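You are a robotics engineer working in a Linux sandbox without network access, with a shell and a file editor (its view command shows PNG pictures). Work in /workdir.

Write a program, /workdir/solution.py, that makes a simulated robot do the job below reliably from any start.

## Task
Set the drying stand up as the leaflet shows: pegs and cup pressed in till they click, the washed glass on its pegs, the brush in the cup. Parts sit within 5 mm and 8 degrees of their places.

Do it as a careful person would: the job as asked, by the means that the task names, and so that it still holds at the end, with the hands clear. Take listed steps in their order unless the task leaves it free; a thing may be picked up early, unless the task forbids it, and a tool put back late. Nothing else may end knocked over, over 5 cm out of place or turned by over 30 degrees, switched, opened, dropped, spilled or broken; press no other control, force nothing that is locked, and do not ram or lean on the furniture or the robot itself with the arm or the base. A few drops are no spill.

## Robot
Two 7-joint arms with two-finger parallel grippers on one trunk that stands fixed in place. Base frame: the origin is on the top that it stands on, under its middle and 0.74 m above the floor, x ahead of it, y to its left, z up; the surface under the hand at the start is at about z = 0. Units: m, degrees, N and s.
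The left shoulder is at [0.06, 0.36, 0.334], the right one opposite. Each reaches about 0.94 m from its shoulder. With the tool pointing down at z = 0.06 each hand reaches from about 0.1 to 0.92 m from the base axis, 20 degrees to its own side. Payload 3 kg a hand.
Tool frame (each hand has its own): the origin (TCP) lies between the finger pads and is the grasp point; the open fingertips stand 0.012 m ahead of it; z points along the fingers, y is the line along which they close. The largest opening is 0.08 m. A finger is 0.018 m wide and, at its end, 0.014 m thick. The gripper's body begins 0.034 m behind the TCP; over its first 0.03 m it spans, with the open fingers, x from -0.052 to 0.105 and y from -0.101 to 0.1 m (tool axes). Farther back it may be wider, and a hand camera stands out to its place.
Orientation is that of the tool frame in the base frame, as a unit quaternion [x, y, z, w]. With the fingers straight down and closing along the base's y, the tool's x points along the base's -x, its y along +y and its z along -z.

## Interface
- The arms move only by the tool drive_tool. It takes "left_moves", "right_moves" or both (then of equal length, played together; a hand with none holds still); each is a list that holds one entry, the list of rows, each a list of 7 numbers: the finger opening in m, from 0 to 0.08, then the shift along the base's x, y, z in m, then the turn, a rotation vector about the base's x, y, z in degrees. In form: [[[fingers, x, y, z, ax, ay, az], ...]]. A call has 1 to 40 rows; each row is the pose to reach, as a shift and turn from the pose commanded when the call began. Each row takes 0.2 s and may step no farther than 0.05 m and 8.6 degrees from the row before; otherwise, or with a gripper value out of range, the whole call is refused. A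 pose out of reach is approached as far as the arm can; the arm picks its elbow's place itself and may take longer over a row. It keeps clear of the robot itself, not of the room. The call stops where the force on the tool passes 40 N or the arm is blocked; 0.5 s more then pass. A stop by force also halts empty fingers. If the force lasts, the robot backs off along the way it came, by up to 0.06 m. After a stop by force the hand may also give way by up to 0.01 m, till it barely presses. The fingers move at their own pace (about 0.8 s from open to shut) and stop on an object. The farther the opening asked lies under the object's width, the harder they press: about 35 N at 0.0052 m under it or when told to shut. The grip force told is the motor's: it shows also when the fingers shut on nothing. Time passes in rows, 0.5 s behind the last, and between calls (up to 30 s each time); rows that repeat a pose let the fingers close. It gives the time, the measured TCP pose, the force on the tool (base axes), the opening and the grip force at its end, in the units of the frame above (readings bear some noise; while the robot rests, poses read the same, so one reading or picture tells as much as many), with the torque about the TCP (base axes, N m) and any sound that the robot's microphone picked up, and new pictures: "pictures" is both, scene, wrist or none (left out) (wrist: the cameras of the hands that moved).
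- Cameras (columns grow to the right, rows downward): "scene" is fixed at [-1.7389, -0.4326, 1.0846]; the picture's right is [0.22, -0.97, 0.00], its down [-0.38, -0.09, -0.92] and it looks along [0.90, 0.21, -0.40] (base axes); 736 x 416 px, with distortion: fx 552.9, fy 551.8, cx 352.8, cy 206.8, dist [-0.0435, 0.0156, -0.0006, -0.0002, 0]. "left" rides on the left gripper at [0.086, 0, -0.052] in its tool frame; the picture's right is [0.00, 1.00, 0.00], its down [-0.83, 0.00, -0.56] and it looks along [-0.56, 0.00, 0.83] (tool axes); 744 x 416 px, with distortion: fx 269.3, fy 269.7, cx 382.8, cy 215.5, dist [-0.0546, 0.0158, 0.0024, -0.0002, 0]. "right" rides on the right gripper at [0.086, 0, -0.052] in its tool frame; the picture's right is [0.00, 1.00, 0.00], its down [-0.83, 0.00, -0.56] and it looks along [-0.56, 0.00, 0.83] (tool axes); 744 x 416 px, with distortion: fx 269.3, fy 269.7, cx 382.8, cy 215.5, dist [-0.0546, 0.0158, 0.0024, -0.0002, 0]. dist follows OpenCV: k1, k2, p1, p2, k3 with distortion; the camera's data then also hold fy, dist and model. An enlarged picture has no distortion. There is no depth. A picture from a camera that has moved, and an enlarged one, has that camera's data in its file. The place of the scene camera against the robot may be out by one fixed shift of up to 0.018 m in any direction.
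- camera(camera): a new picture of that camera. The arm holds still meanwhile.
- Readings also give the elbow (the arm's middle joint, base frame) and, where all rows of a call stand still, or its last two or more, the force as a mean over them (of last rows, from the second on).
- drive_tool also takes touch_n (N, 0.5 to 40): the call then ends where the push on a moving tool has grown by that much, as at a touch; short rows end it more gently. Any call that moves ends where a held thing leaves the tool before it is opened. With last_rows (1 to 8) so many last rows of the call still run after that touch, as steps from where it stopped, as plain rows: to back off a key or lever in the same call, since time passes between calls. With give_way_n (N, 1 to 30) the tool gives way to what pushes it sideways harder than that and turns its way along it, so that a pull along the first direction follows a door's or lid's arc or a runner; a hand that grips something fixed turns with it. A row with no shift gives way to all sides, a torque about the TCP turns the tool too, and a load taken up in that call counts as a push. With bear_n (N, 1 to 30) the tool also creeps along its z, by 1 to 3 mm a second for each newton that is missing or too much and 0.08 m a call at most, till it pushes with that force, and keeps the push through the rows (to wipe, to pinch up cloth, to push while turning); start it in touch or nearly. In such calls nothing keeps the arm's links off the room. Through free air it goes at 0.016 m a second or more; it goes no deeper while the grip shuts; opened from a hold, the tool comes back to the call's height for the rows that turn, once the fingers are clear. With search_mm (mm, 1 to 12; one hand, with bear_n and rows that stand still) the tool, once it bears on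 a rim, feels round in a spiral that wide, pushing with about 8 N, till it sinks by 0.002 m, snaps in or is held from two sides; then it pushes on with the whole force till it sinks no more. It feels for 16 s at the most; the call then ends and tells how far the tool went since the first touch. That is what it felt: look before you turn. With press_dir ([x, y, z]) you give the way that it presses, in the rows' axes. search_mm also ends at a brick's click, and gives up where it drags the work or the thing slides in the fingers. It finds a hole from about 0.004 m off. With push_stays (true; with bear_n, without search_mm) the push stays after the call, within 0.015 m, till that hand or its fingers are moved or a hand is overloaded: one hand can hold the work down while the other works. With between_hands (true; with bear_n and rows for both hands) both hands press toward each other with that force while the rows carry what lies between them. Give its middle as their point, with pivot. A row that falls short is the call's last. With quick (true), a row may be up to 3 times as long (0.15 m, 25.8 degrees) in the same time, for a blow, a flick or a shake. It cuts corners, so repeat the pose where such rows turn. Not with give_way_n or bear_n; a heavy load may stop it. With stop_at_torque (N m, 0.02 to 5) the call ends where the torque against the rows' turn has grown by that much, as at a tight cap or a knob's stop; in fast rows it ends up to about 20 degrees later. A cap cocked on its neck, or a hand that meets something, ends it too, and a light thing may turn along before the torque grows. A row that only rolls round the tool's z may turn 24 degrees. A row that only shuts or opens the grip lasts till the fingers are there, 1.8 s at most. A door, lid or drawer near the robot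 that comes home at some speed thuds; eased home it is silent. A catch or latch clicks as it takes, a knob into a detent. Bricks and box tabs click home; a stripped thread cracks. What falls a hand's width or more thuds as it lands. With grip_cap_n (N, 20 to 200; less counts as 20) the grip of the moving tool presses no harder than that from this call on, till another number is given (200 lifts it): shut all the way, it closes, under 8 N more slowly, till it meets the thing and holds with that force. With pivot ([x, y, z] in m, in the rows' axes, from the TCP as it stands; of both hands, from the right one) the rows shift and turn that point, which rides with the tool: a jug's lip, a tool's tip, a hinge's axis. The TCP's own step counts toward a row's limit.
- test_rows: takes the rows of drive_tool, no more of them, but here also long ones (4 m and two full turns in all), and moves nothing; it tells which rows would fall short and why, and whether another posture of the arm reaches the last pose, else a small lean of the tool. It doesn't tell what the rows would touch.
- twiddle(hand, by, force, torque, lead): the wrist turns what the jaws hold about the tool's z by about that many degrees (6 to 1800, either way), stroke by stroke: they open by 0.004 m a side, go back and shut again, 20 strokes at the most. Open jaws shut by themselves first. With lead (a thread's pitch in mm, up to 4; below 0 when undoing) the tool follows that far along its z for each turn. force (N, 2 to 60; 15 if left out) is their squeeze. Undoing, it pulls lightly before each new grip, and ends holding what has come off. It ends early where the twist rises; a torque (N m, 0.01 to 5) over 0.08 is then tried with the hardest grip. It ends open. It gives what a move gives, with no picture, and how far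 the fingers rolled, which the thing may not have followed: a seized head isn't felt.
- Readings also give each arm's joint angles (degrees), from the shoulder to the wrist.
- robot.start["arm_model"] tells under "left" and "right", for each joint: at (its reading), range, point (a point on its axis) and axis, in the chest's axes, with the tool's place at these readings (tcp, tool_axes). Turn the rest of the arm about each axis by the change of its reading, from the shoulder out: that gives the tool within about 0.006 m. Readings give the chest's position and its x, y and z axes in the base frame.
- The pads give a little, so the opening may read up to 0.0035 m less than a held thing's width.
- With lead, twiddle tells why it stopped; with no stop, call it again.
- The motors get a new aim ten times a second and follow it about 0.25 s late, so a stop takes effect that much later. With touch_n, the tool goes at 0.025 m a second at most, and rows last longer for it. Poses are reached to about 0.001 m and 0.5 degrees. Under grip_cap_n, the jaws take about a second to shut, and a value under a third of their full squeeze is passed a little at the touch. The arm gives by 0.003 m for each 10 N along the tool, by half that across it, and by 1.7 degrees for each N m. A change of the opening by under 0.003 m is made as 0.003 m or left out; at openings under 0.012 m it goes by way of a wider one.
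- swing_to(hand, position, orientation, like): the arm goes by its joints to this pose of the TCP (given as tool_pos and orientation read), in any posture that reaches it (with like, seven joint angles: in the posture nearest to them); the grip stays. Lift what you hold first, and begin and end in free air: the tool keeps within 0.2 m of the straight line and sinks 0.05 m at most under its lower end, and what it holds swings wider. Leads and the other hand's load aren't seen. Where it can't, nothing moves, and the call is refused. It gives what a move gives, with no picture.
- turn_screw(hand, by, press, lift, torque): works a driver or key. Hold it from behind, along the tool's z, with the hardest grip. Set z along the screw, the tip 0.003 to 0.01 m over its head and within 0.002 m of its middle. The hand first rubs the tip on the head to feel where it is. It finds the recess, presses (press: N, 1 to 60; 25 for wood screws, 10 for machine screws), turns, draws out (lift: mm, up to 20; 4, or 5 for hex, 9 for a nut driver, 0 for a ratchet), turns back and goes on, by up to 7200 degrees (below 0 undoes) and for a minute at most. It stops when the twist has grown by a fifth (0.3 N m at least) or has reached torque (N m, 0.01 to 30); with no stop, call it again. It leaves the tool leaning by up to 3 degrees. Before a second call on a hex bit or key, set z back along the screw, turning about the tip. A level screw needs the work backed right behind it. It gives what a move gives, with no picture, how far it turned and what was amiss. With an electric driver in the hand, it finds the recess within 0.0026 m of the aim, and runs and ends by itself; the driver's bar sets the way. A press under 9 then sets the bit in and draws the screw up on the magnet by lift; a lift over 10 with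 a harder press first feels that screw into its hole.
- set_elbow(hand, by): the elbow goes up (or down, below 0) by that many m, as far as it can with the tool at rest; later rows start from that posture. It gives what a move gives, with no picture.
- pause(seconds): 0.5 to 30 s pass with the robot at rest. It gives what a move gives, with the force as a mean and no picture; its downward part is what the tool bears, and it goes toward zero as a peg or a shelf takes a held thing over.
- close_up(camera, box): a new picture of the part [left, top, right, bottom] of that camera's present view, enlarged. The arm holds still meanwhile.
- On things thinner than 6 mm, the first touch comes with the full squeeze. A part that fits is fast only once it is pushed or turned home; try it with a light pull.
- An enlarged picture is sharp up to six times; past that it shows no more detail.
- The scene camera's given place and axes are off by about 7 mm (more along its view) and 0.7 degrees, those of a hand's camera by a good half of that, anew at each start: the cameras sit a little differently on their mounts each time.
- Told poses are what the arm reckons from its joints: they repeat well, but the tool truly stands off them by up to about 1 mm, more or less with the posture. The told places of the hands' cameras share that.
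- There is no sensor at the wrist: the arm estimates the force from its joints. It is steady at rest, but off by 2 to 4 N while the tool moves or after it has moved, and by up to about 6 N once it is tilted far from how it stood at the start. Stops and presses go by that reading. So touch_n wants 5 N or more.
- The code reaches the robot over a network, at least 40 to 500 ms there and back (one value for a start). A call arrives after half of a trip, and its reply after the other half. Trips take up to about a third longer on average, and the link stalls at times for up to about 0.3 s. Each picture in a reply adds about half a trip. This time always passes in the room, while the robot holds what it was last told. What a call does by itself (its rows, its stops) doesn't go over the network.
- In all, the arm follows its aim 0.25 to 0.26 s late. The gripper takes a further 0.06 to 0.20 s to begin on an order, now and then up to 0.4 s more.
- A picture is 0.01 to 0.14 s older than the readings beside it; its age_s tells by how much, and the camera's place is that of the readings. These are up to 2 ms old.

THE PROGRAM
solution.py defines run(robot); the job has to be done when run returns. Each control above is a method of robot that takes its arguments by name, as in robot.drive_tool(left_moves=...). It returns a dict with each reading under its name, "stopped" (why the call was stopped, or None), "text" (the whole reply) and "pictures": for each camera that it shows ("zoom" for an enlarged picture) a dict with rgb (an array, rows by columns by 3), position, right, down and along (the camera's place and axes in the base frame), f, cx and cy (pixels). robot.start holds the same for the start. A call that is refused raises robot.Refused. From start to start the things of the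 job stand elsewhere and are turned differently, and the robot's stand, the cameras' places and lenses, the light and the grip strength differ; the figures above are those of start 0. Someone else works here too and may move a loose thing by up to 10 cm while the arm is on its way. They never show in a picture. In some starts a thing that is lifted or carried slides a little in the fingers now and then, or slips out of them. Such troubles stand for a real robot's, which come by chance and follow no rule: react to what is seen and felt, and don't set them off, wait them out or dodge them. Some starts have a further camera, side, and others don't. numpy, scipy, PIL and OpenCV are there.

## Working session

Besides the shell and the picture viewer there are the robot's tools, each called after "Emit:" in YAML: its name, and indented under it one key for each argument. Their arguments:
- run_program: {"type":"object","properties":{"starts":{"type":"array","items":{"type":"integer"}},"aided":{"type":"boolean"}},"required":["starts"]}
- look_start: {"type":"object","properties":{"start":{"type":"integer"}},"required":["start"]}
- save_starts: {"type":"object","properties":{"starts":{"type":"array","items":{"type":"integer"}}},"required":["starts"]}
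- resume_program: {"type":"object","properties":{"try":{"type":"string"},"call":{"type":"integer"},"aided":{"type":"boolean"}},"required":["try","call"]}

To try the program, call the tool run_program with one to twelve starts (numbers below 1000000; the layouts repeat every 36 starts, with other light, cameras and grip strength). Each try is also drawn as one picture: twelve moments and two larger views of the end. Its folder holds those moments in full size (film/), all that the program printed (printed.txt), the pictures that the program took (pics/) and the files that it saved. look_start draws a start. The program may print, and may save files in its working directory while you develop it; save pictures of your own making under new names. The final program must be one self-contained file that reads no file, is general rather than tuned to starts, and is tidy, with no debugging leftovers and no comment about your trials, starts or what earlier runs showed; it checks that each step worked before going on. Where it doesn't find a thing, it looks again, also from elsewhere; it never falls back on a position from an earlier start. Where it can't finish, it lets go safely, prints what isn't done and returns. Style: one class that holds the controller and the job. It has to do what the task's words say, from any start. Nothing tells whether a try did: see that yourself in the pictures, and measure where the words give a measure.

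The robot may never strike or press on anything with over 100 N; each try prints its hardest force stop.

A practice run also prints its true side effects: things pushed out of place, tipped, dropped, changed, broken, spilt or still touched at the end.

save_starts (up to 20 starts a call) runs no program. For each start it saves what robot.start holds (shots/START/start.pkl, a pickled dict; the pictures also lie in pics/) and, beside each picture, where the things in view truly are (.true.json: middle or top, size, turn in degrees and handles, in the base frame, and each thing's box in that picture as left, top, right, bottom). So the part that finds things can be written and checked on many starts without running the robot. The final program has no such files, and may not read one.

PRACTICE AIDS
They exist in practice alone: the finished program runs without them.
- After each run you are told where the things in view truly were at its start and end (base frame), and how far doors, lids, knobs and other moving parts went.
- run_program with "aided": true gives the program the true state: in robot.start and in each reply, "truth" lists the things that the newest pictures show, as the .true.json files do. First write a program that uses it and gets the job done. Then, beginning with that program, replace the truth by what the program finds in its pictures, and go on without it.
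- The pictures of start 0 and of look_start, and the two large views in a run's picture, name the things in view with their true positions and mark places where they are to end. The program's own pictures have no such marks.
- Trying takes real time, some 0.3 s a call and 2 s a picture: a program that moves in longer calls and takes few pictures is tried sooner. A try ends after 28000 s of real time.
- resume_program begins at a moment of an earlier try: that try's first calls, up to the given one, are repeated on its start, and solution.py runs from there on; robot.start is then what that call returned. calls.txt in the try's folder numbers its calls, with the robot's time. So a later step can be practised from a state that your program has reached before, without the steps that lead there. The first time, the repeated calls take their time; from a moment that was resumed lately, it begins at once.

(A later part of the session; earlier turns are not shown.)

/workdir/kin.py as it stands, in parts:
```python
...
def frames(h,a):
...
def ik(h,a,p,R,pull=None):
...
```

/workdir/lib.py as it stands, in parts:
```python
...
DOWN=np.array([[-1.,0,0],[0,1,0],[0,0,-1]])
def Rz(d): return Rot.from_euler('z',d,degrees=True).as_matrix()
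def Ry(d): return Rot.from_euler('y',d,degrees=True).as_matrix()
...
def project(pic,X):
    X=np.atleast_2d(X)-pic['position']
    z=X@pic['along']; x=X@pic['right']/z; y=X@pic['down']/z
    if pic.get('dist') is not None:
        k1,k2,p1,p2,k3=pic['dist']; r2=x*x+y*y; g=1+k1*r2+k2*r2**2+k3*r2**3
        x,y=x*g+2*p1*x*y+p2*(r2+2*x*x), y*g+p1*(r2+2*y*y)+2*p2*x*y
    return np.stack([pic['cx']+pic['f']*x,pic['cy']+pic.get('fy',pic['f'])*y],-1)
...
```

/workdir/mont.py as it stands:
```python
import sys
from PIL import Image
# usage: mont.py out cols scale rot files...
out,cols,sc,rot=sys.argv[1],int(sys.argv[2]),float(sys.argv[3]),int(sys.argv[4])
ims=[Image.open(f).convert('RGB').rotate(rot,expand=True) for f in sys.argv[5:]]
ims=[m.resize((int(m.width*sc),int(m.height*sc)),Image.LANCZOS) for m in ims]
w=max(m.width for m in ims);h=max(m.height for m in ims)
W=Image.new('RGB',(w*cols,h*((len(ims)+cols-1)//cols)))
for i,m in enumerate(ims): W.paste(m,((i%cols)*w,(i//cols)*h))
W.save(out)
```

```bash
cd /workdir; d=$(ls -d runs/*_start15 | tail -1); cat $d/printed.txt | cut -c1-400; python3 mont.py v.png 3 0.9 180 $d/{g0,g1,g2,g0z,g2z,f0,f0z,f1,f1z}.png
```

```text
{'stopped': None, 'left hand would fall short': "row 3 (row 3: the arm would meet the robot's body; short by 0.056 m and 94.0 degrees; another posture of the arm reaches the last pose)", 'pictures': {}}
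left hand would fall short: row 3 (row 3: the arm would meet the robot's body; short by 0.056 m and 94.0 degrees; another posture of the arm reaches the last pose)
swing right [0.42, -0.33, 0.33] from [-26.5, -23.5, 0.3, 141.4, 0.1, 62.1, -26.3] like [  2.1 -33.4   2.4 151.2   1.5  62.2   3.5] err 0.0 ymin -0.5 t 0.0
   -> [2.1, -33.5, 2.5, 151.2, 1.4, 62.2, 3.6] [0.4196, -0.3301, 0.3304] [0.0, 1.0, -0.002, 0.001] 1.9 []
dict_keys(['stopped', 'text', 'time_s', 'left_tool_pos', 'left_orientation', 'left_ft_force', 'left_wrist_torque', 'left_gripper_width', 'left_grip_force', 'left_joint angles', 'left_elbow', 'right_tool_pos', 'right_orientation', 'right_ft_force', 'right_wrist_torque', 'right_gripper_width', 'right_grip_force', 'right_joint angles', 'right_elbow', 'chest position', 'chest axes', 'head pan, tilt', 
swing left [0.42, 0.33, 0.33] from [31.5, 18.5, 4.6, 97.8, -1.7, 63.8, 36.6] like [ 29.3 -36.1 -22.6 150.8 -14.6  63.9  17.2] err 0.0 ymin 0.23 t 1.9
   -> [29.6, -36.2, -23.0, 150.9, -14.8, 63.8, 17.5] [0.42, 0.3298, 0.3295] [-0.001, 1.0, -0.001, 0.001] 4.4 []
swing left [0.42, 0.33, 0.33] from [29.6, -36.2, -23.0, 150.9, -14.8, 63.8, 17.5] like [-24.3 -37.3  26.7 150.6  17.5  64.7 -10.2] err 0.0 ymin 0.159 t 4.4
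   -> [-22.4, -36.8, 25.1, 150.7, 16.4, 64.3, -9.4] [0.4202, 0.3297, 0.3302] [0.002, 1.0, -0.001, 0.001] 6.9 []
time_s: 8.0
left_tool_pos: [0.4202, 0.3297, 0.3302]
left_orientation: [0.002, 1.0, 0.0, 0.001]
left_ft_force: [-0.9, -0.6, 0.7]
left_wrist_torque: [0.04, -0.26, 0.15]
left_gripper_width: 0.0799
left_grip_force: 0.1
left_joint angles: [-16.4, -35.4, 19.6, 150.9, 12.6, 63.3, -6.1]
left_elbow: [-0.0469, 0.2999, 0.6371]
left hand out of reach, approached as far as the arm can: row 1
right_tool_pos: [0.4196, -0.3301, 0.3299]
right_orientation: [-0.001, 1.0, 0.0, 0.0]
right_ft_force: [0.3, -0.2, -0.8]
right_wrist_torque: [-0.1, 0.01, 0.02]
right_gripper_width: 0.0799
right_grip_force: 0.0
right_joint angles: [2.1, -33.4, 2.5, 151.2, 1.5, 62.2, 3.4]
right_elbow: [-0.0451, -0.3601, 0.643]
chest position: [0.0, -0.0002, 0.3342]
chest axes: [[1.0, 0.0, 0.0], [0.0, 1.0, 0.0], [0.0, 0.0, 1.0]]
head pan, tilt: [-10.8, 60.7]
swing left [0.42, 0.33, 0.33] from [-16.4, -35.4, 19.6, 150.9, 12.6, 63.3, -6.1] like [  2.1 -33.4   2.4 151.2   1.5  62.2   3.5] err 0.0 ymin 0.22 t 8.0
   -> [2.2, -33.5, 2.4, 151.3, 1.6, 62.1, 3.3] [0.4198, 0.3298, 0.3305] [0.002, 1.0, 0.0, 0.001] 9.5 []
swing left [0.4, 0.17, 0.22] from [2.2, -33.5, 2.4, 151.3, 1.6, 62.1, 3.3] like [ 13.2 -17.9  16.8 155.6   7.7  41.8  23.5] err 0.0 ymin 0.074 t 9.5
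   -> [11.4, -18.1, 18.9, 155.8, 8.1, 41.6, 23.5] [0.3997, 0.17, 0.2195] [-0.002, 1.0, 0.003, 0.003] 11.0 []
swing right [0.4, -0.13, 0.3] from [2.1, -33.4, 2.5, 151.3, 1.5, 62.2, 3.4] like [  28.7  -26.5   -7.9  157.8   64.1   48.2 -114.2] err 0.0 ymin -0.513 t 11.0
   -> [29.4, -26.6, -8.7, 157.9, 63.9, 48.1, -114.2] [0.3999, -0.1305, 0.3] [0.642, -0.64, -0.299, -0.299] 14.7 []
[0.3998, 0.1701, 0.2195]
left go [0.4  0.17 0.22] got [0.3999 0.1698 0.2196] angerr 0.23 None [24.6, -17.2, 5.0, 155.8, 1.9, 41.3, -62.1] F [-1.3, -1.0, -0.4] w 0.0799
left go [0.4  0.17 0.22] got [0.3999 0.1698 0.2195] angerr 0.23 None [24.6, -17.2, 5.0, 155.8, 1.8, 41.3, -62.1] F [-1.3, -0.9, -0.1] w 0.0073
left go [0.4  0.17 0.22] got [0.3999 0.1698 0.2195] angerr 0.23 None [24.6, -17.2, 5.0, 155.8, 1.8, 41.3, -62.1] F [-1.3, -0.8, -0.2] w 0.0304
left go [0.4  0.17 0.22] got [0.3998 0.17   0.22  ] angerr 0.34 None [11.8, -17.9, 18.4, 155.5, 8.2, 42.1, 23.3] F [0.0, 0.7, 1.0] w 0.0799
time_s: 29.1
left_tool_pos: [0.3997, 0.17, 0.2199]
left_orientation: [0.001, 1.0, 0.002, -0.002]
left_ft_force: [0.0, 0.4, 1.3]
left_mean force: [0.03, 0.46, 1.21]
left_wrist_torque: [0.0, -0.2, 0.11]
left_gripper_width: 0.0799
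left_grip_force: 0.0
left_joint angles: [11.8, -17.9, 18.3, 155.5, 8.2, 42.1, 23.1]
left_elbow: [0.033, 0.339, 0.6589]
right_tool_pos: [0.4, -0.1306, 0.3002]
right_orientation: [0.641, -0.641, -0.299, -0.299]
right_ft_force: [0.0, 2.1, -2.6]
right_mean force: [0.02, 2.17, -2.65]
right_wrist_torque: [0.01, -0.02, -0.06]
right_gripper_width: 0.0799
right_grip_force: 0.1
right_joint angles: [29.4, -26.6, -8.7, 157.8, 63.8, 48.1, -114.1]
right_elbow: [0.0071, -0.404, 0.653]
left joints allow a turn about the tool's z of: [280.0, -130.0]
chest position: [0.0, -0.0002, 0.3342]
chest axes: [[1.0, 0.0, 0.0], [0.0, 1.0, 0.0], [0.0, 0.0, 1.0]]
head pan, tilt: [-10.8, 60.7]
```

View /workdir/v.png

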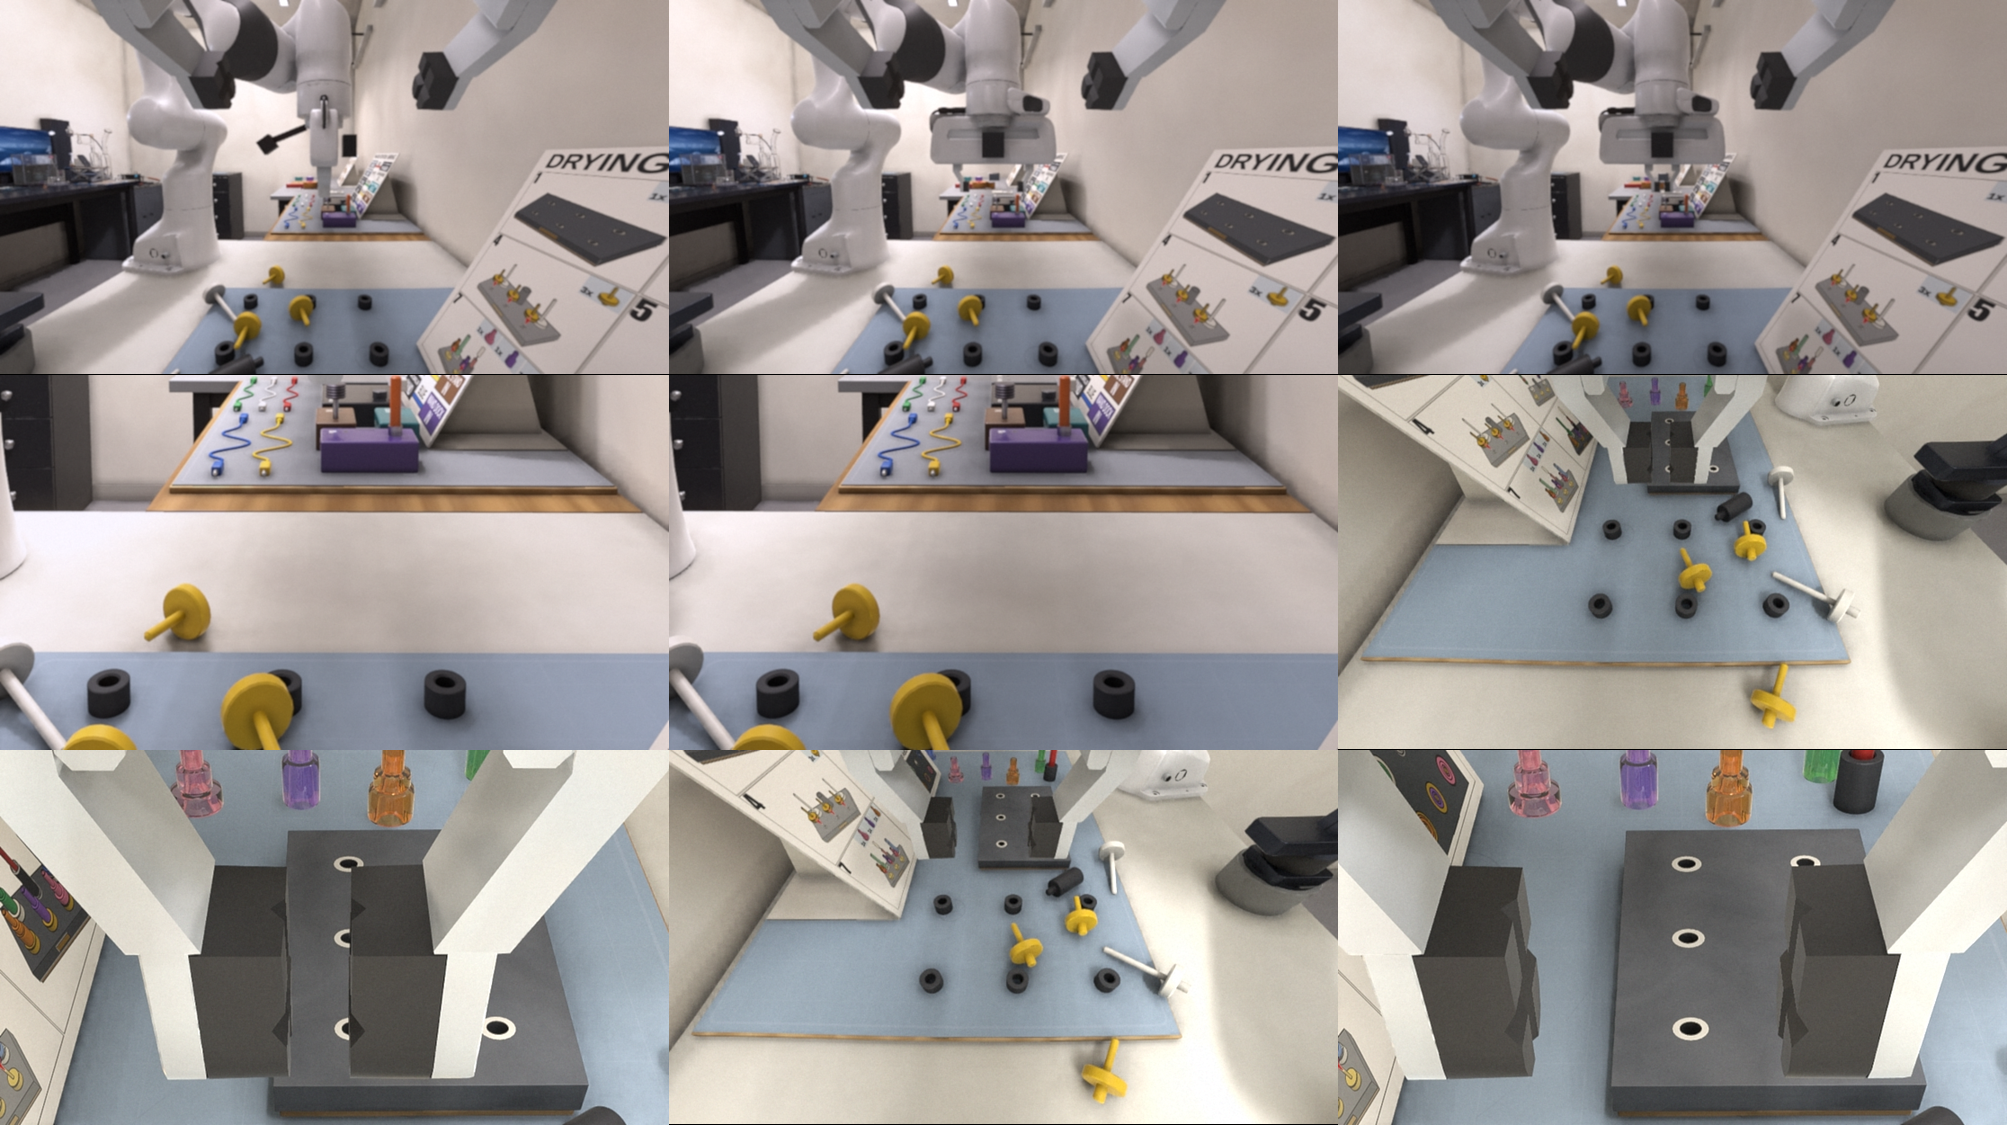

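```bash
cd /workdir; python3 - <<'E'
import pickle,numpy as np,cv2
from lib import *
d='runs/006_start15/'
out=[]
for n,ax,off in (('g0',[-1,0,0],0),('g1',[1,0,0],0)):
    p,_=pickle.load(open(d+n+'.pkl','rb'))
    u,v=np.meshgrid(np.linspace(0.15,-0.15,900),np.linspace(-0.25,0.05,900))
    X=np.array([0.4,0.17,0.2195])+u[...,None]*np.array(ax)+v[...,None]*np.array([0,0,-1])
    uv=project(p,X.reshape(-1,3)).reshape(900,900,2).astype(np.float32)
    im=cv2.remap(p['rgb'],uv[...,0],uv[...,1],cv2.INTER_CUBIC)
    for k in range(-14,15,2):
        c=int(450-k*30);cv2.line(im,(c,0),(c,899),(255,0,0) if k==0 else (0,150,255),1);cv2.putText(im,str(k),(c,15),0,.5,(255,0,0))
    for k in range(-24,5,2):
        r=int(750+k*30);cv2.line(im,(0,r),(899,r),(255,0,0) if k==0 else (0,150,255),1);cv2.putText(im,str(k),(0,r),0,.5,(255,0,0))
    out.append(im)
Image.fromarray(np.hstack(out)).save('v.png')
E
```

```text
(no output)
```

View /workdir/v.png

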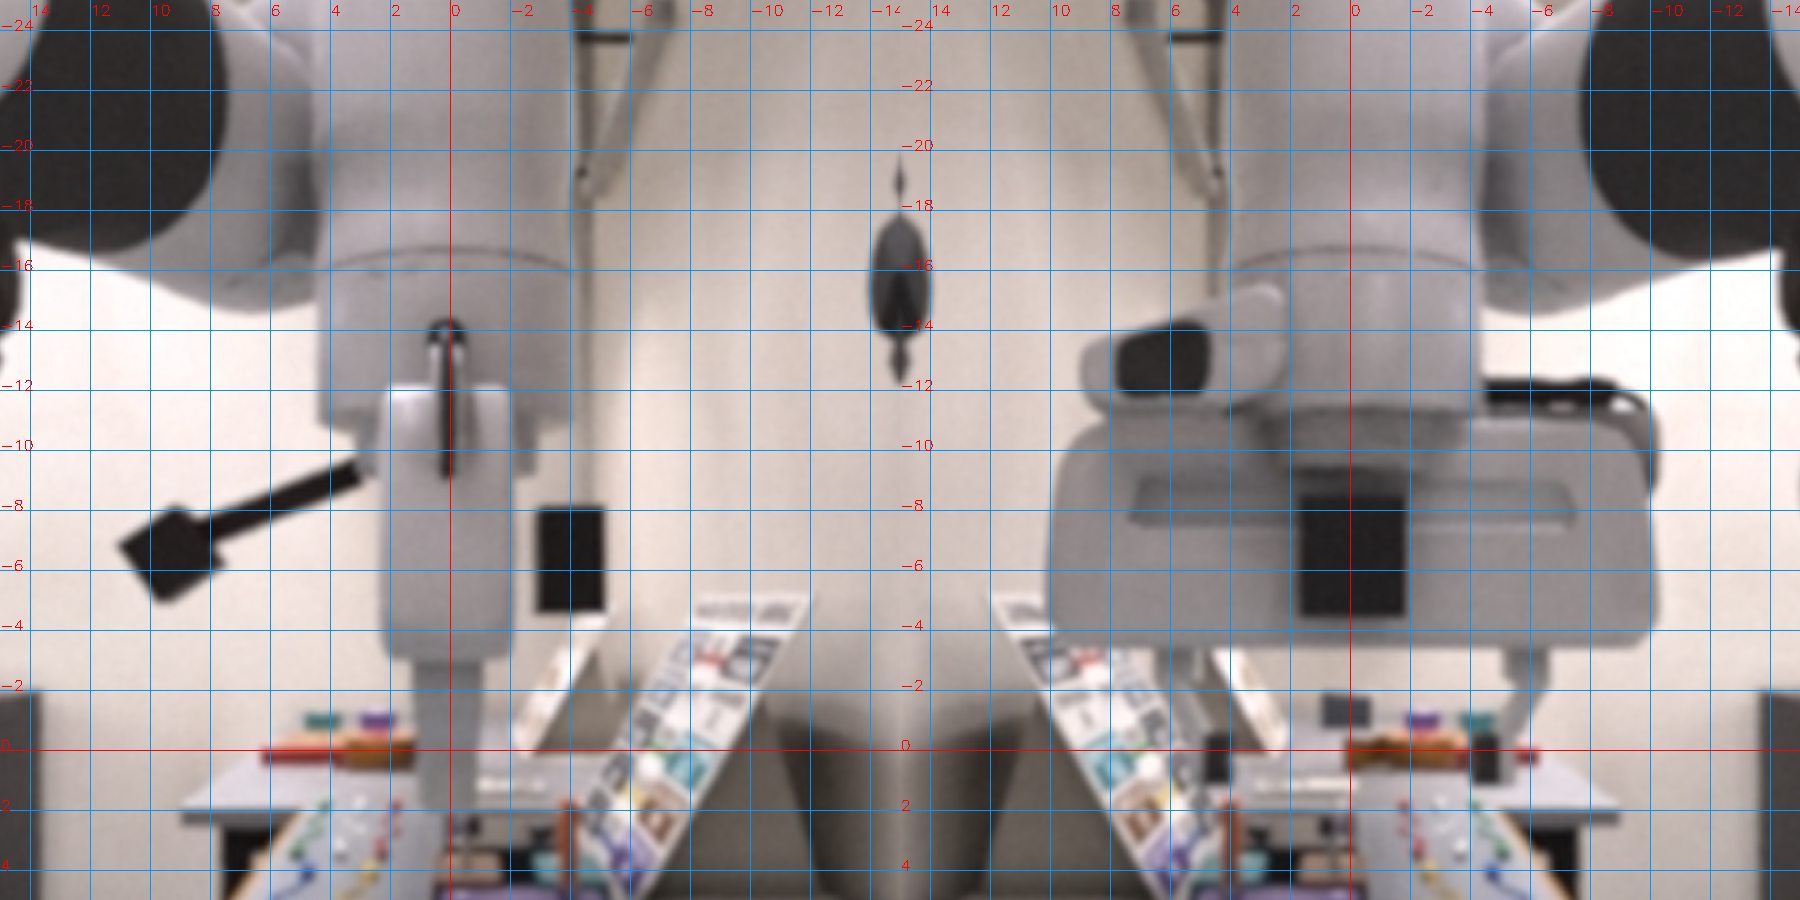

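```bash
cd /workdir; python3 - <<'E'
import pickle,numpy as np,cv2
from lib import *
from kin import *
np.set_printoptions(precision=1,suppress=True)
def emu(h,a,p,R):
    T=frames(h,a)[-1];rv=Rot.from_matrix(R@T[:3,:3].T).as_rotvec()
    for t in np.linspace(0,1,15)[1:]: a,_=ik(h,a,T[:3,3]+(np.array(p)-T[:3,3])*t,Rot.from_rotvec(rv*t).as_matrix()@T[:3,:3])
    return a
print(emu('left',[11.4,-18.1,18.9,155.8,8.1,41.6,23.5],[0.4,0.17,0.22],Rz(-90)@DOWN),[24.6,-17.2,5.0,155.8,1.9,41.3,-62.1])
print(emu('left',[24.6,-8.9,20.8,128.4,3.4,60.0,43.5],[0.405,0.002,0.3],Ry(-35)@DOWN),[14.0,-16.7,35.5,146.1,-35.9,29.2,79.2])
print(emu('left',[30.5,-37.3,-2.2,158.5,-1.3,58.6,29.3],[0.4881,0.233,0.1328],Ry(34)@DOWN),[25.7,20.1,-12.5,122.2,11.8,72.2,5.4])
print(emu('left',[26.2,2.7,-12.4,146.3,8.7,64.3,7.4],[0.1901,0.186,0.1328],Ry(34)@DOWN),[38.9,-17.1,0.8,171.2,25.3,55.8,19.6])
print(emu('right',[5.3,-18.5,6.1,135.0,2.2,63.4,10.2],[0.35,-0.45,0.35],DOWN),[-5.9,-47.2,-9.8,156.5,-7.6,70.4,-10.0])
out=[]
for s in range(36):
    st=pickle.load(open(f'shots/{s}/start.pkl','rb'))
    if 'side' in st['pictures']: p=st['pictures']['side'];print(s,p['position'],end='; ')
for s,cam in ((1,'side'),(33,'scene')):
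    p=pickle.load(open(f'shots/{s}/start.pkl','rb'))['pictures'][cam]
    u,v=np.meshgrid(np.linspace(-0.3,0.8,880),np.linspace(1.0,-0.1,880))
    uv=project(p,np.stack([u,0*u,v],-1).reshape(-1,3)).reshape(880,880,2).astype(np.float32)
    im=cv2.remap(p['rgb'],uv[...,0],uv[...,1],cv2.INTER_CUBIC)
    for k in range(-3,11):
        c=int(240+k*80);cv2.line(im,(c,0),(c,899),(255,0,0) if k==0 else (0,150,255),1)
        r=int(800-k*80);cv2.line(im,(0,r),(899,r),(255,0,0) if k==0 else (0,150,255),1)
    out.append(im)
Image.fromarray(np.hstack(out)).save('v.png')
E
```

```text
[ 24.6 -17.2   4.8 155.7   2.1  41.5 -62.4] [24.6, -17.2, 5.0, 155.8, 1.9, 41.3, -62.1]
[ 14.  -16.6  35.5 146.1 -36.3  29.   79.5] [14.0, -16.7, 35.5, 146.1, -35.9, 29.2, 79.2]
[ 26.6  20.1 -13.5 122.2  12.2  72.2   5.3] [25.7, 20.1, -12.5, 122.2, 11.8, 72.2, 5.4]
[ 39.7 -16.9  -0.5 171.1  25.1  56.1  19.5] [38.9, -17.1, 0.8, 171.2, 25.3, 55.8, 19.6]
[ -5.8 -47.4  -9.9 156.6  -7.7  70.6 -10. ] [-5.9, -47.2, -9.8, 156.5, -7.6, 70.4, -10.0]
1 [0.5 2.4 1.4]; 2 [-1.8  2.6  1. ]; 3 [0.5 2.4 1.3]; 4 [0.6 2.3 1.4]; 5 [-0.2  2.6  1.6]; 8 [ 0.6 -0.5  1.1]; 9 [-0.1  2.6  1.6]; 10 [0.4 2.5 1.4]; 12 [0.5 2.5 1.4]; 13 [0.4 2.4 1.4]; 14 [-1.8  2.4  1.2]; 19 [0.3 2.5 1.4]; 20 [0.5 2.4 1.4]; 21 [-0.2  2.6  1.6]; 22 [0.6 2.4 1.3]; 23 [-0.1  2.7  1.5]; 24 [-1.8 -0.4  1.3]; 25 [0.5 2.5 1.3]; 26 [ 0.3 -0.5  1.4]; 27 [0.2 2.7 1.3]; 29 [0.4 2.4 1.4]; 30 [0.  2.6 1.5]; 31 [0.5 2.5 1.3]; 32 [0.4 2.5 1.4]; 34 [0.6 2.3 1.4]; 
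```

View /workdir/v.png

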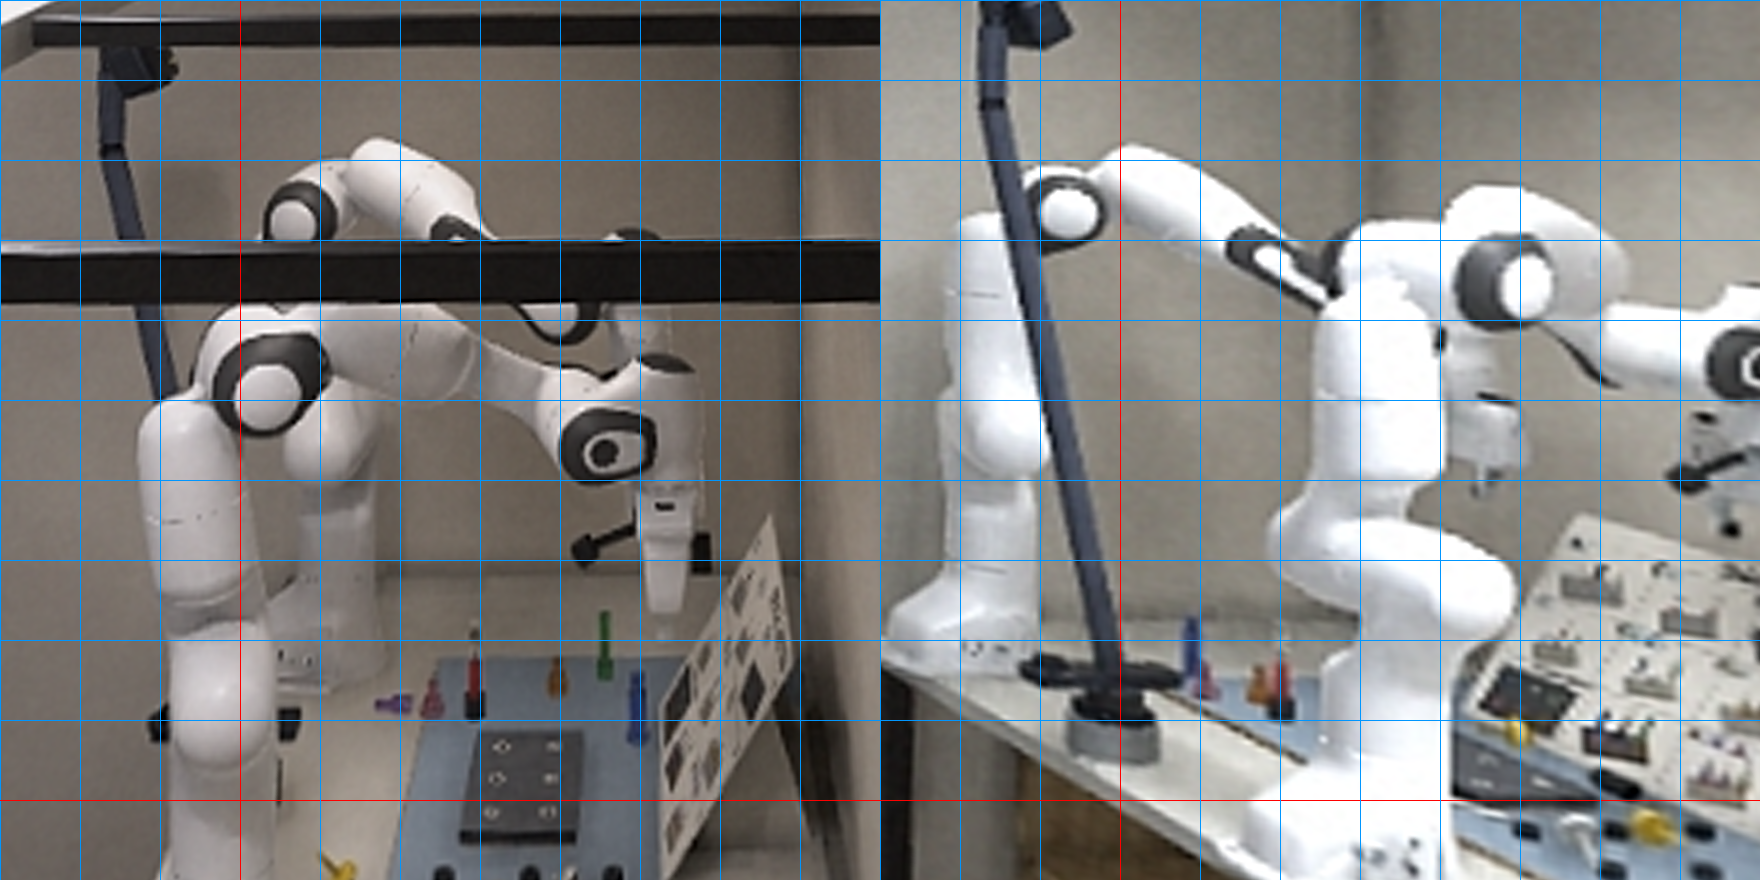

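```bash
mkdir -p /workdir/src; cd /workdir/src; cat > a_head.py <<'E'
"""Sets up the drying stand: pegs and cup clicked in, glass on the pegs, brush in the cup.

Every part is a solid of revolution.  The hand cameras find it by fitting its outline, a
planner picks a grip that serves both for taking it and for putting it in upright, and each
arm move is checked first against a model of the arms, the room and the other parts.
Lengths are in metres, angles in degrees.
"""
from types import SimpleNamespace as Record

import cv2
import numpy as np
from scipy.ndimage import map_coordinates
from scipy.optimize import least_squares
from scipy.spatial import cKDTree
from scipy.spatial.transform import Rotation

HANDS = ("left", "right")
UP = np.array([0.0, 0.0, 1.0])

E
cat > b_const.py <<'E'
# The workplace, in the stand's frame: origin on the table under the middle of the base.
BOARD_TOP, BASE_TOP = 0.011, 0.031
BOARD = ((-0.15, -0.36, -0.1), (0.37, 0.36, BOARD_TOP))
BASE = ((-0.07, -0.115, -0.1), (0.07, 0.115, BASE_TOP))
NEXT_TABLE = ((-0.3, 0.72, -0.1), (0.5, 2.0, 0.3))
LEAFLET_FOOT, LEAFLET_LEAN, LEAFLET_HALF, LEAFLET_TOP = 0.168, 35.0, 0.212, 0.278
BACK_WALL, SIDE_WALL = 0.39, -0.64
SOCKETS = np.array([(x, y, BASE_TOP) for x in (0.034, -0.034) for y in (0.075, 0.0, -0.075)])
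RING_RADIUS = 0.0085
HOLDERS = [(x, y, 0.0115, 0.026) for x in (-0.08, 0.02, 0.12) for y in (0.19, 0.29)]
BRUSH_HOLDER = (-0.08, -0.19, 0.0135, 0.041)


def kind(outline, grips, glass=False):
    """A kind of part: its (height, radius) outline and its (height, width) grip places, in mm."""
    outline = np.array(outline) / 1000
    return Record(outline=outline, length=outline[-1, 0], glass=glass, grips=np.array(grips) / 1000)


PEG_FOOT = [(0, 4), (1, 5), (12, 5), (12, 18), (13, 19), (21, 19), (22, 18), (22, 3.5)]
KINDS = {
    "long peg": kind(PEG_FOOT + [(93, 3.5), (95, 1)], [(42, 7), (50, 7), (60, 7)]),
    "short peg": kind(PEG_FOOT + [(57, 3.5), (59, 1)], [(41, 7), (47, 7)]),
    "cup": kind([(0, 4), (1, 5), (12, 5), (12, 13.3), (59, 13.3)], [(38, 26.6), (48, 26.6)]),
    "brush": kind([(0, 7), (75, 7), (75, 1.2), (90, 1.2), (90, 6), (128, 6)], [(62, 14)]),
    "green glass": kind([(0, 12.5), (22, 12.5), (22, 8), (92, 8)], [(45, 16), (62, 16), (78, 16)], True),
    "blue glass": kind([(0, 16), (6, 16), (6, 11.5), (68, 11.5), (68, 9.5), (86, 9.5)], [(40, 23), (55, 23), (80, 19)], True),
    "orange glass": kind([(0, 15), (18, 15), (18, 11.5), (28, 11.5), (28, 7), (48, 7)], [(42, 14)], True),
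    "purple glass": kind([(0, 12.5), (28, 12.5), (28, 7), (50, 7)], [(43, 14)], True),
    "pink glass": kind([(0, 17.5), (12, 17.5), (12, 12.5), (25, 12.5), (25, 7), (45, 7)], [(39, 14)], True),
}

# The arm: modified Denavit-Hartenberg links (a, d, alpha), and how readings map to their angles.
LINKS = ((0, 0.333, 0), (0, 0, -90), (0, 0.316, 90), (0.0825, 0, 90), (-0.0825, 0.384, -90),
         (0, 0, 90), (0.088, 0, 90))
TOOL_LENGTH, TOOL_TURN = 0.207, 135.0
ARM_FOOT = {"left": np.array([0.06, 0.36, 0.001]), "right": np.array([0.06, -0.36, 0.001])}
JOINT_SIGN = {"left": np.array([-1, 1, -1, -1, -1, -1, -1]), "right": np.array([1, 1, 1, -1, 1, -1, 1])}
JOINT_ZERO = np.array([0, 0, 0, 0, 0, 180, 45])
JOINT_LOW = np.array([-164, -99, -164, 6, -164, -33, -209])
JOINT_HIGH = np.array([164, 99, 164, 174, 164, 179, 119])
JOINT_EASY = np.array([0, 0, 0, 125, 0, 60, -45])
JOINT_WEIGHT = np.array([0.6, 0.6, 0.8, 0.5, 0.5, 0.5, 0.08])
PARKED = np.array([0, -25, 0, 118, 0, 87, 0])

# Balls that cover the links (link, x, y, z, radius), and those of the fixed bodies.
ARM_BALLS = np.array([
    (0, 0, 0, -0.17, 0.06), (0, 0, 0, -0.12, 0.06), (0, 0, -0.03, -0.06, 0.06), (0, 0, -0.03, 0, 0.06),
    (0, 0, -0.075, 0, 0.06), (1, 0, 0, 0.03, 0.06), (1, 0, 0, 0.075, 0.06), (1, 0, -0.06, 0.03, 0.06),
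    (1, 0, -0.12, 0, 0.06), (1, 0, -0.17, 0, 0.06), (2, 0, 0, -0.1, 0.06), (2, 0, 0, -0.06, 0.055),
    (2, 0.08, 0.06, 0, 0.055), (2, 0.08, 0.02, 0, 0.055), (3, 0, 0, 0.02, 0.055), (3, 0, 0, 0.06, 0.055),
    (3, -0.08, 0.06, 0, 0.055), (3, -0.08, 0.095, 0, 0.06), (4, 0, 0, -0.22, 0.06), (4, 0, 0.05, -0.18, 0.05),
    (4, 0, 0.08, -0.14, 0.035), (4, 0, 0.09, -0.08, 0.035), (4, 0, 0.075, 0, 0.055), (4, 0, 0.04, 0, 0.055),
    (5, 0, 0, 0.005, 0.052), (5, 0.088, 0.035, 0, 0.052), (5, 0.088, -0.01, 0, 0.052), (6, 0, 0, 0.07, 0.05)])
FOREARM = 18
HAND_BALLS = np.array([(0, y, -0.07, 0.04) for y in (-0.075, -0.025, 0.025, 0.075)] + [
    (0.093, 0, -0.065, 0.025), (-0.04, 0, -0.062, 0.025), (0, -0.045, -0.01, 0.025),
    (0, 0.045, -0.01, 0.025), (0, 0, -0.01, 0.025), (0, -0.065, -0.13, 0.03), (0, 0.065, -0.13, 0.03)])
FOOT_BALLS = np.array([(0, 0, 0.03, 0.075), (0, 0, 0.095, 0.068), (-0.075, 0, 0.045, 0.075),
                       (-0.02, 0.06, 0, 0.04), (-0.02, -0.06, 0, 0.04), (-0.1, 0.06, 0, 0.04), (-0.1, -0.06, 0, 0.04)])
MAST_BALLS = np.array([(0, 0, 0.02, 0.058), (0, 0, 0.065, 0.055), (0.05, 0, 0.1, 0.035), (-0.08, 0, 0.1, 0.04),
                       (-0.13, 0, 0.9, 0.08)] + [(0.011 - 0.21 * z, 0, z, 0.04) for z in np.arange(0.12, 0.85, 0.05)])

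# Boxes (low corner, high corner) that cover the hand in the tool frame, and the left finger's.
HAND_BOXES = np.array([
    ((-0.02, -0.101, -0.11), (0.02, 0.101, -0.034)), ((-0.052, -0.018, -0.082), (-0.02, 0.018, -0.044)),
    ((0.076, -0.022, -0.083), (0.108, 0.022, -0.048)), ((0.02, -0.008, -0.098), (0.08, 0.008, -0.068)),
    ((-0.032, -0.032, -0.11), (0.032, 0.032, -0.09)), ((-0.044, -0.044, -0.16), (0.044, 0.044, -0.106)),
    ((-0.022, -0.1, -0.15), (0.022, 0.1, -0.11))])
FINGER_BOXES = np.array([((-0.009, 0, -0.006), (0.009, 0.014, 0.012)),
                         ((-0.0105, 0.002, -0.034), (0.0105, 0.026, -0.006))])
PAD_MIDDLE = 0.003
OPEN = 0.08
CAMERA_AT = np.array([0.086, 0.0, -0.052])
CAMERA_LEAN = 34.3


E
cat > c_geom.py <<'E'
def unit(v):
    return v / np.maximum(np.linalg.norm(v, axis=-1, keepdims=True), 1e-12)


def angle(a, b):
    return np.degrees(np.arccos(np.clip(np.sum(unit(a) * unit(b), -1), -1, 1)))


def turn(axis, degrees):
    """Rotation matrices about coordinate axis 0, 1 or 2."""
    c, s = np.cos(np.radians(degrees)), np.sin(np.radians(degrees))
    i, j = (axis + 1) % 3, (axis + 2) % 3
    m = np.zeros(np.shape(c) + (3, 3))
    m[..., axis, axis] = 1
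    m[..., i, i], m[..., i, j], m[..., j, i], m[..., j, j] = c, -s, s, c
    return m


def frame(axes=np.eye(3), origin=(0, 0, 0)):
    pose = np.zeros(np.broadcast_shapes(np.shape(axes)[:-2], np.shape(origin)[:-1]) + (4, 4))
    pose[..., :3, :3], pose[..., :3, 3], pose[..., 3, 3] = axes, origin, 1
    return pose


def moved(pose, shift):
    return frame(pose[..., :3, :3], pose[..., :3, 3] + shift)


def into(pose, points):
    """Points given in a frame, expressed in that frame's parent."""
    return points @ np.swapaxes(pose[..., :3, :3], -1, -2) + pose[..., None, :3, 3]


def out_of(pose, points):
    return (points - pose[..., None, :3, 3]) @ pose[..., :3, :3]


def axis_frame(foot, axis):
    """A frame with z along the axis and y level."""
    axis = unit(np.asarray(axis, float))
    y = unit(np.cross(UP, axis)) if abs(axis[2]) < 0.9 else unit(np.cross(axis, (1.0, 0, 0)))
    return frame(np.column_stack([np.cross(y, axis), y, axis]), foot)


def pose_gap(a, b):
    """The shift and the rotation vector that take pose a to pose b."""
    return b[:3, 3] - a[:3, 3], Rotation.from_matrix(b[:3, :3] @ a[:3, :3].T).as_rotvec(degrees=True)


def box_distance(points, low, high):
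    d = np.maximum(np.subtract(low, points), points - high)
    return np.linalg.norm(np.maximum(d, 0), axis=-1) + np.minimum(d.max(-1), 0)


def ball_gap(a, a_radii, b, b_radii):
    """The least gap between two sets of balls, for each leading index."""
    square = (a * a).sum(-1)[..., None] + (b * b).sum(-1)[..., None, :] - 2 * a @ np.swapaxes(b, -1, -2)
    return (np.sqrt(np.maximum(square, 0)) - a_radii[:, None] - b_radii).min((-1, -2))


def surface_points(outline, spacing=0.007):
    """Points spread over a solid of revolution about z."""
    rings = []
    for a, b in zip(outline[:-1], outline[1:]):
        rings += list(np.linspace(a, b, max(1, round(np.linalg.norm(b - a) / spacing)), endpoint=False))
    points = []
    for z, r in rings + [outline[-1]]:
        t = np.linspace(0, 2 * np.pi, max(4, round(2 * np.pi * r / spacing)), endpoint=False)
        points.append(np.column_stack([r * np.cos(t), r * np.sin(t), np.full_like(t, z)]))
    return np.concatenate(points)


def hand_boxes(opening):
    left = FINGER_BOXES + (0, opening / 2, 0)
    return np.concatenate([HAND_BOXES, left, np.sort(left * (1, -1, 1), axis=1)])


def box_edge_points(boxes):
    share = np.array([(x, y, z) for x in (0, 1) for y in (0, 0.25, 0.5, 0.75, 1) for z in (0, 1)])
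    return (boxes[:, None, 0] * (1 - share) + boxes[:, None, 1] * share).reshape(-1, 3)


def link_frames(hand, joints):
    """The frames of the seven links and of the tool, for joint readings (..., 7)."""
    q = np.asarray(joints, float) * JOINT_SIGN[hand] + JOINT_ZERO
    pose, frames = frame(origin=ARM_FOOT[hand]), []
    for i, (a, d, alpha) in enumerate(LINKS):
        twist = turn(0, alpha)
        pose = pose @ frame(twist @ turn(2, q[..., i]), twist @ (a, 0, d))
        frames.append(pose)
    return np.stack(frames + [pose @ frame(turn(2, TOOL_TURN), (0, 0, TOOL_LENGTH))], -3)


def arm_balls(frames):
    """Middles of the balls that cover an arm and its hand, and their radii."""
    link = ARM_BALLS[:, 0].astype(int)
    arm = [into(frames[..., i, :, :], ARM_BALLS[link == i, 1:4]) for i in range(7)]
    balls = np.concatenate(arm + [into(frames[..., 7, :, :], HAND_BALLS[:, :3])], -2)
    return balls, np.r_[ARM_BALLS[:, 4], HAND_BALLS[:, 3]]


def joint_room(joints):
    return np.minimum(joints - JOINT_LOW, JOINT_HIGH - joints).min(-1)


def postures(hand, poses, step=8.0):
    """All joint readings that reach the tool poses, sampled over the last joint, and their pose index."""
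    last = np.arange(JOINT_LOW[6] + 4, JOINT_HIGH[6] - 3, step) * JOINT_SIGN[hand][6] + JOINT_ZERO[6]
    index, q7 = np.repeat(np.arange(len(poses)), len(last)), np.tile(last, len(poses))
    axes6 = poses[index, :3, :3] @ turn(2, -TOOL_TURN - q7) @ turn(0, -90)
    wrist = poses[index, :3, 3] - TOOL_LENGTH * poses[index, :3, 2] - LINKS[6][0] * axes6[:, :, 0]
    v = np.einsum("nij,ni->nj", axes6, ARM_FOOT[hand] + LINKS[0][1] * UP - wrist)
    upper, fore = complex(-LINKS[3][0], -LINKS[2][1]), complex(LINKS[4][0], LINKS[4][1])
    with np.errstate(invalid="ignore"):
        bend = np.arccos((abs(upper) ** 2 + abs(fore) ** 2 - (v * v).sum(1)) / (2 * abs(upper) * abs(fore)))
        q4 = bend + np.angle(upper) - np.angle(fore)
        v4 = upper * np.exp(-1j * q4) - fore
        roll = np.arcsin(v[:, 2] / v4.real)
    ok = np.isfinite(roll)
    index, q7, axes6, v, q4, v4, roll = (x[ok] for x in (index, q7, axes6, v, np.degrees(q4), v4, roll))
    found = []
    for q5 in (roll, np.pi - roll):
        q6 = np.degrees(np.arctan2(v4.imag, v4.real * np.cos(q5)) - np.arctan2(v[:, 1], v[:, 0]))
        q5 = np.degrees(q5)
        m = axes6 @ turn(2, -q6) @ turn(0, -90) @ turn(2, -q5) @ turn(0, 90) @ turn(2, -q4) @ turn(0, -90)
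        for s in (1, -1):
            shoulder = np.degrees([np.arctan2(s * m[:, 1, 2], s * m[:, 0, 2]), s * np.arccos(np.clip(m[:, 2, 2], -1, 1)),
                                   np.arctan2(s * m[:, 2, 1], -s * m[:, 2, 0])])
            found.append(np.column_stack([*shoulder, q4, q5, q6, q7]))
    joints = (np.concatenate(found) - JOINT_ZERO) * JOINT_SIGN[hand]
    joints = (joints - JOINT_LOW) % 360 + JOINT_LOW
    ok = joint_room(joints) > 3
    return joints[ok], np.tile(index, 4)[ok]


def straight_path(hand, joints, goal):
    """The joint readings along a straight tool move with the least joint motion, as the arm makes it."""
    joints = np.array(joints, float)
    start = link_frames(hand, joints)[7]
    shift, spin = pose_gap(start, goal)
    count = int(max(np.linalg.norm(shift) / 0.01, np.linalg.norm(spin) / 4)) + 1
    path = [joints]
    for t in np.arange(1, count + 1) / count:
        aim = frame(Rotation.from_rotvec(spin * t, degrees=True).as_matrix() @ start[:3, :3], start[:3, 3] + shift * t)
        for _ in range(3):
            frames = link_frames(hand, joints)
            axes = frames[:7, :3, 2] * JOINT_SIGN[hand][:, None]
            jacobian = np.hstack([np.cross(axes, frames[7, :3, 3] - frames[:7, :3, 3]), axes]).T
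            miss, twist = pose_gap(frames[7], aim)
            error = np.r_[miss, np.radians(twist)]
            joints = joints + np.degrees(jacobian.T @ np.linalg.solve(jacobian @ jacobian.T + 1e-5 * np.eye(6), error))
        if np.linalg.norm(error) > 1e-3 or np.abs(joints - path[-1]).max() > 15:
            return None
        path.append(joints)
    return np.array(path)


def grip_frame(height, lean, depth=0.0):
    """The tool's pose in a part's frame: pads at that height, fingers leaning off its axis."""
    axes = turn(1, lean + 180)
    return frame(axes, np.multiply(height, UP) - (PAD_MIDDLE + depth) * axes[..., :, 2])


E
cd /workdir; python3 - <<'E'
exec(open('src/a_head.py').read()+open('src/b_const.py').read()+open('src/c_geom.py').read())
import time
np.set_printoptions(precision=3,suppress=True)
for h in HANDS:
    q=np.array([14.0,-16.7,35.5,146.1,-35.9,29.2,79.2]);T=link_frames(h,q)[7];print(T[:3,3])
    Q,i=postures(h,T[None]);print(len(Q),np.abs(link_frames(h,Q)[:,7]-T).max(),Q[np.abs(Q-q).sum(1).argmin()])
    print(link_frames(h,PARKED)[7])
t=time.time();Q,i=postures(h,np.repeat(T[None],500,0));print(len(Q),time.time()-t);b,r=arm_balls(link_frames(h,Q));print(time.time()-t)
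print(grip_frame(0.04,60))
t=time.time();print(straight_path('left',[24.6,-8.9,20.8,128.4,3.4,60.0,43.5],link_frames('left',q)[7])[-1],time.time()-t)
E
```

```text
[0.405 0.002 0.3  ]
18 9.47809539186828e-16 [  5.563 -19.049  43.985 146.687 -29.894  27.388  75.   ]
[[-1.    -0.    -0.     0.477]
 [-0.     1.    -0.     0.36 ]
 [ 0.    -0.    -1.     0.511]
 [ 0.     0.     0.     1.   ]]
[ 0.405 -0.002  0.3  ]
18 1.1737572719328071e-15 [  5.563 -19.049  43.985 146.687 -29.894  27.388  75.   ]
[[-1.    -0.    -0.     0.477]
 [-0.     1.    -0.    -0.36 ]
 [ 0.    -0.    -1.     0.511]
 [ 0.     0.     0.     1.   ]]
9000 0.06181597709655762
0.1211397647857666
[[-0.5    0.    -0.866  0.003]
 [ 0.     1.     0.     0.   ]
 [ 0.866  0.    -0.5    0.042]
 [ 0.     0.     0.     1.   ]]
[ 14.265 -16.641  35.236 146.084 -36.056  29.254  79.308] 0.013799190521240234
```

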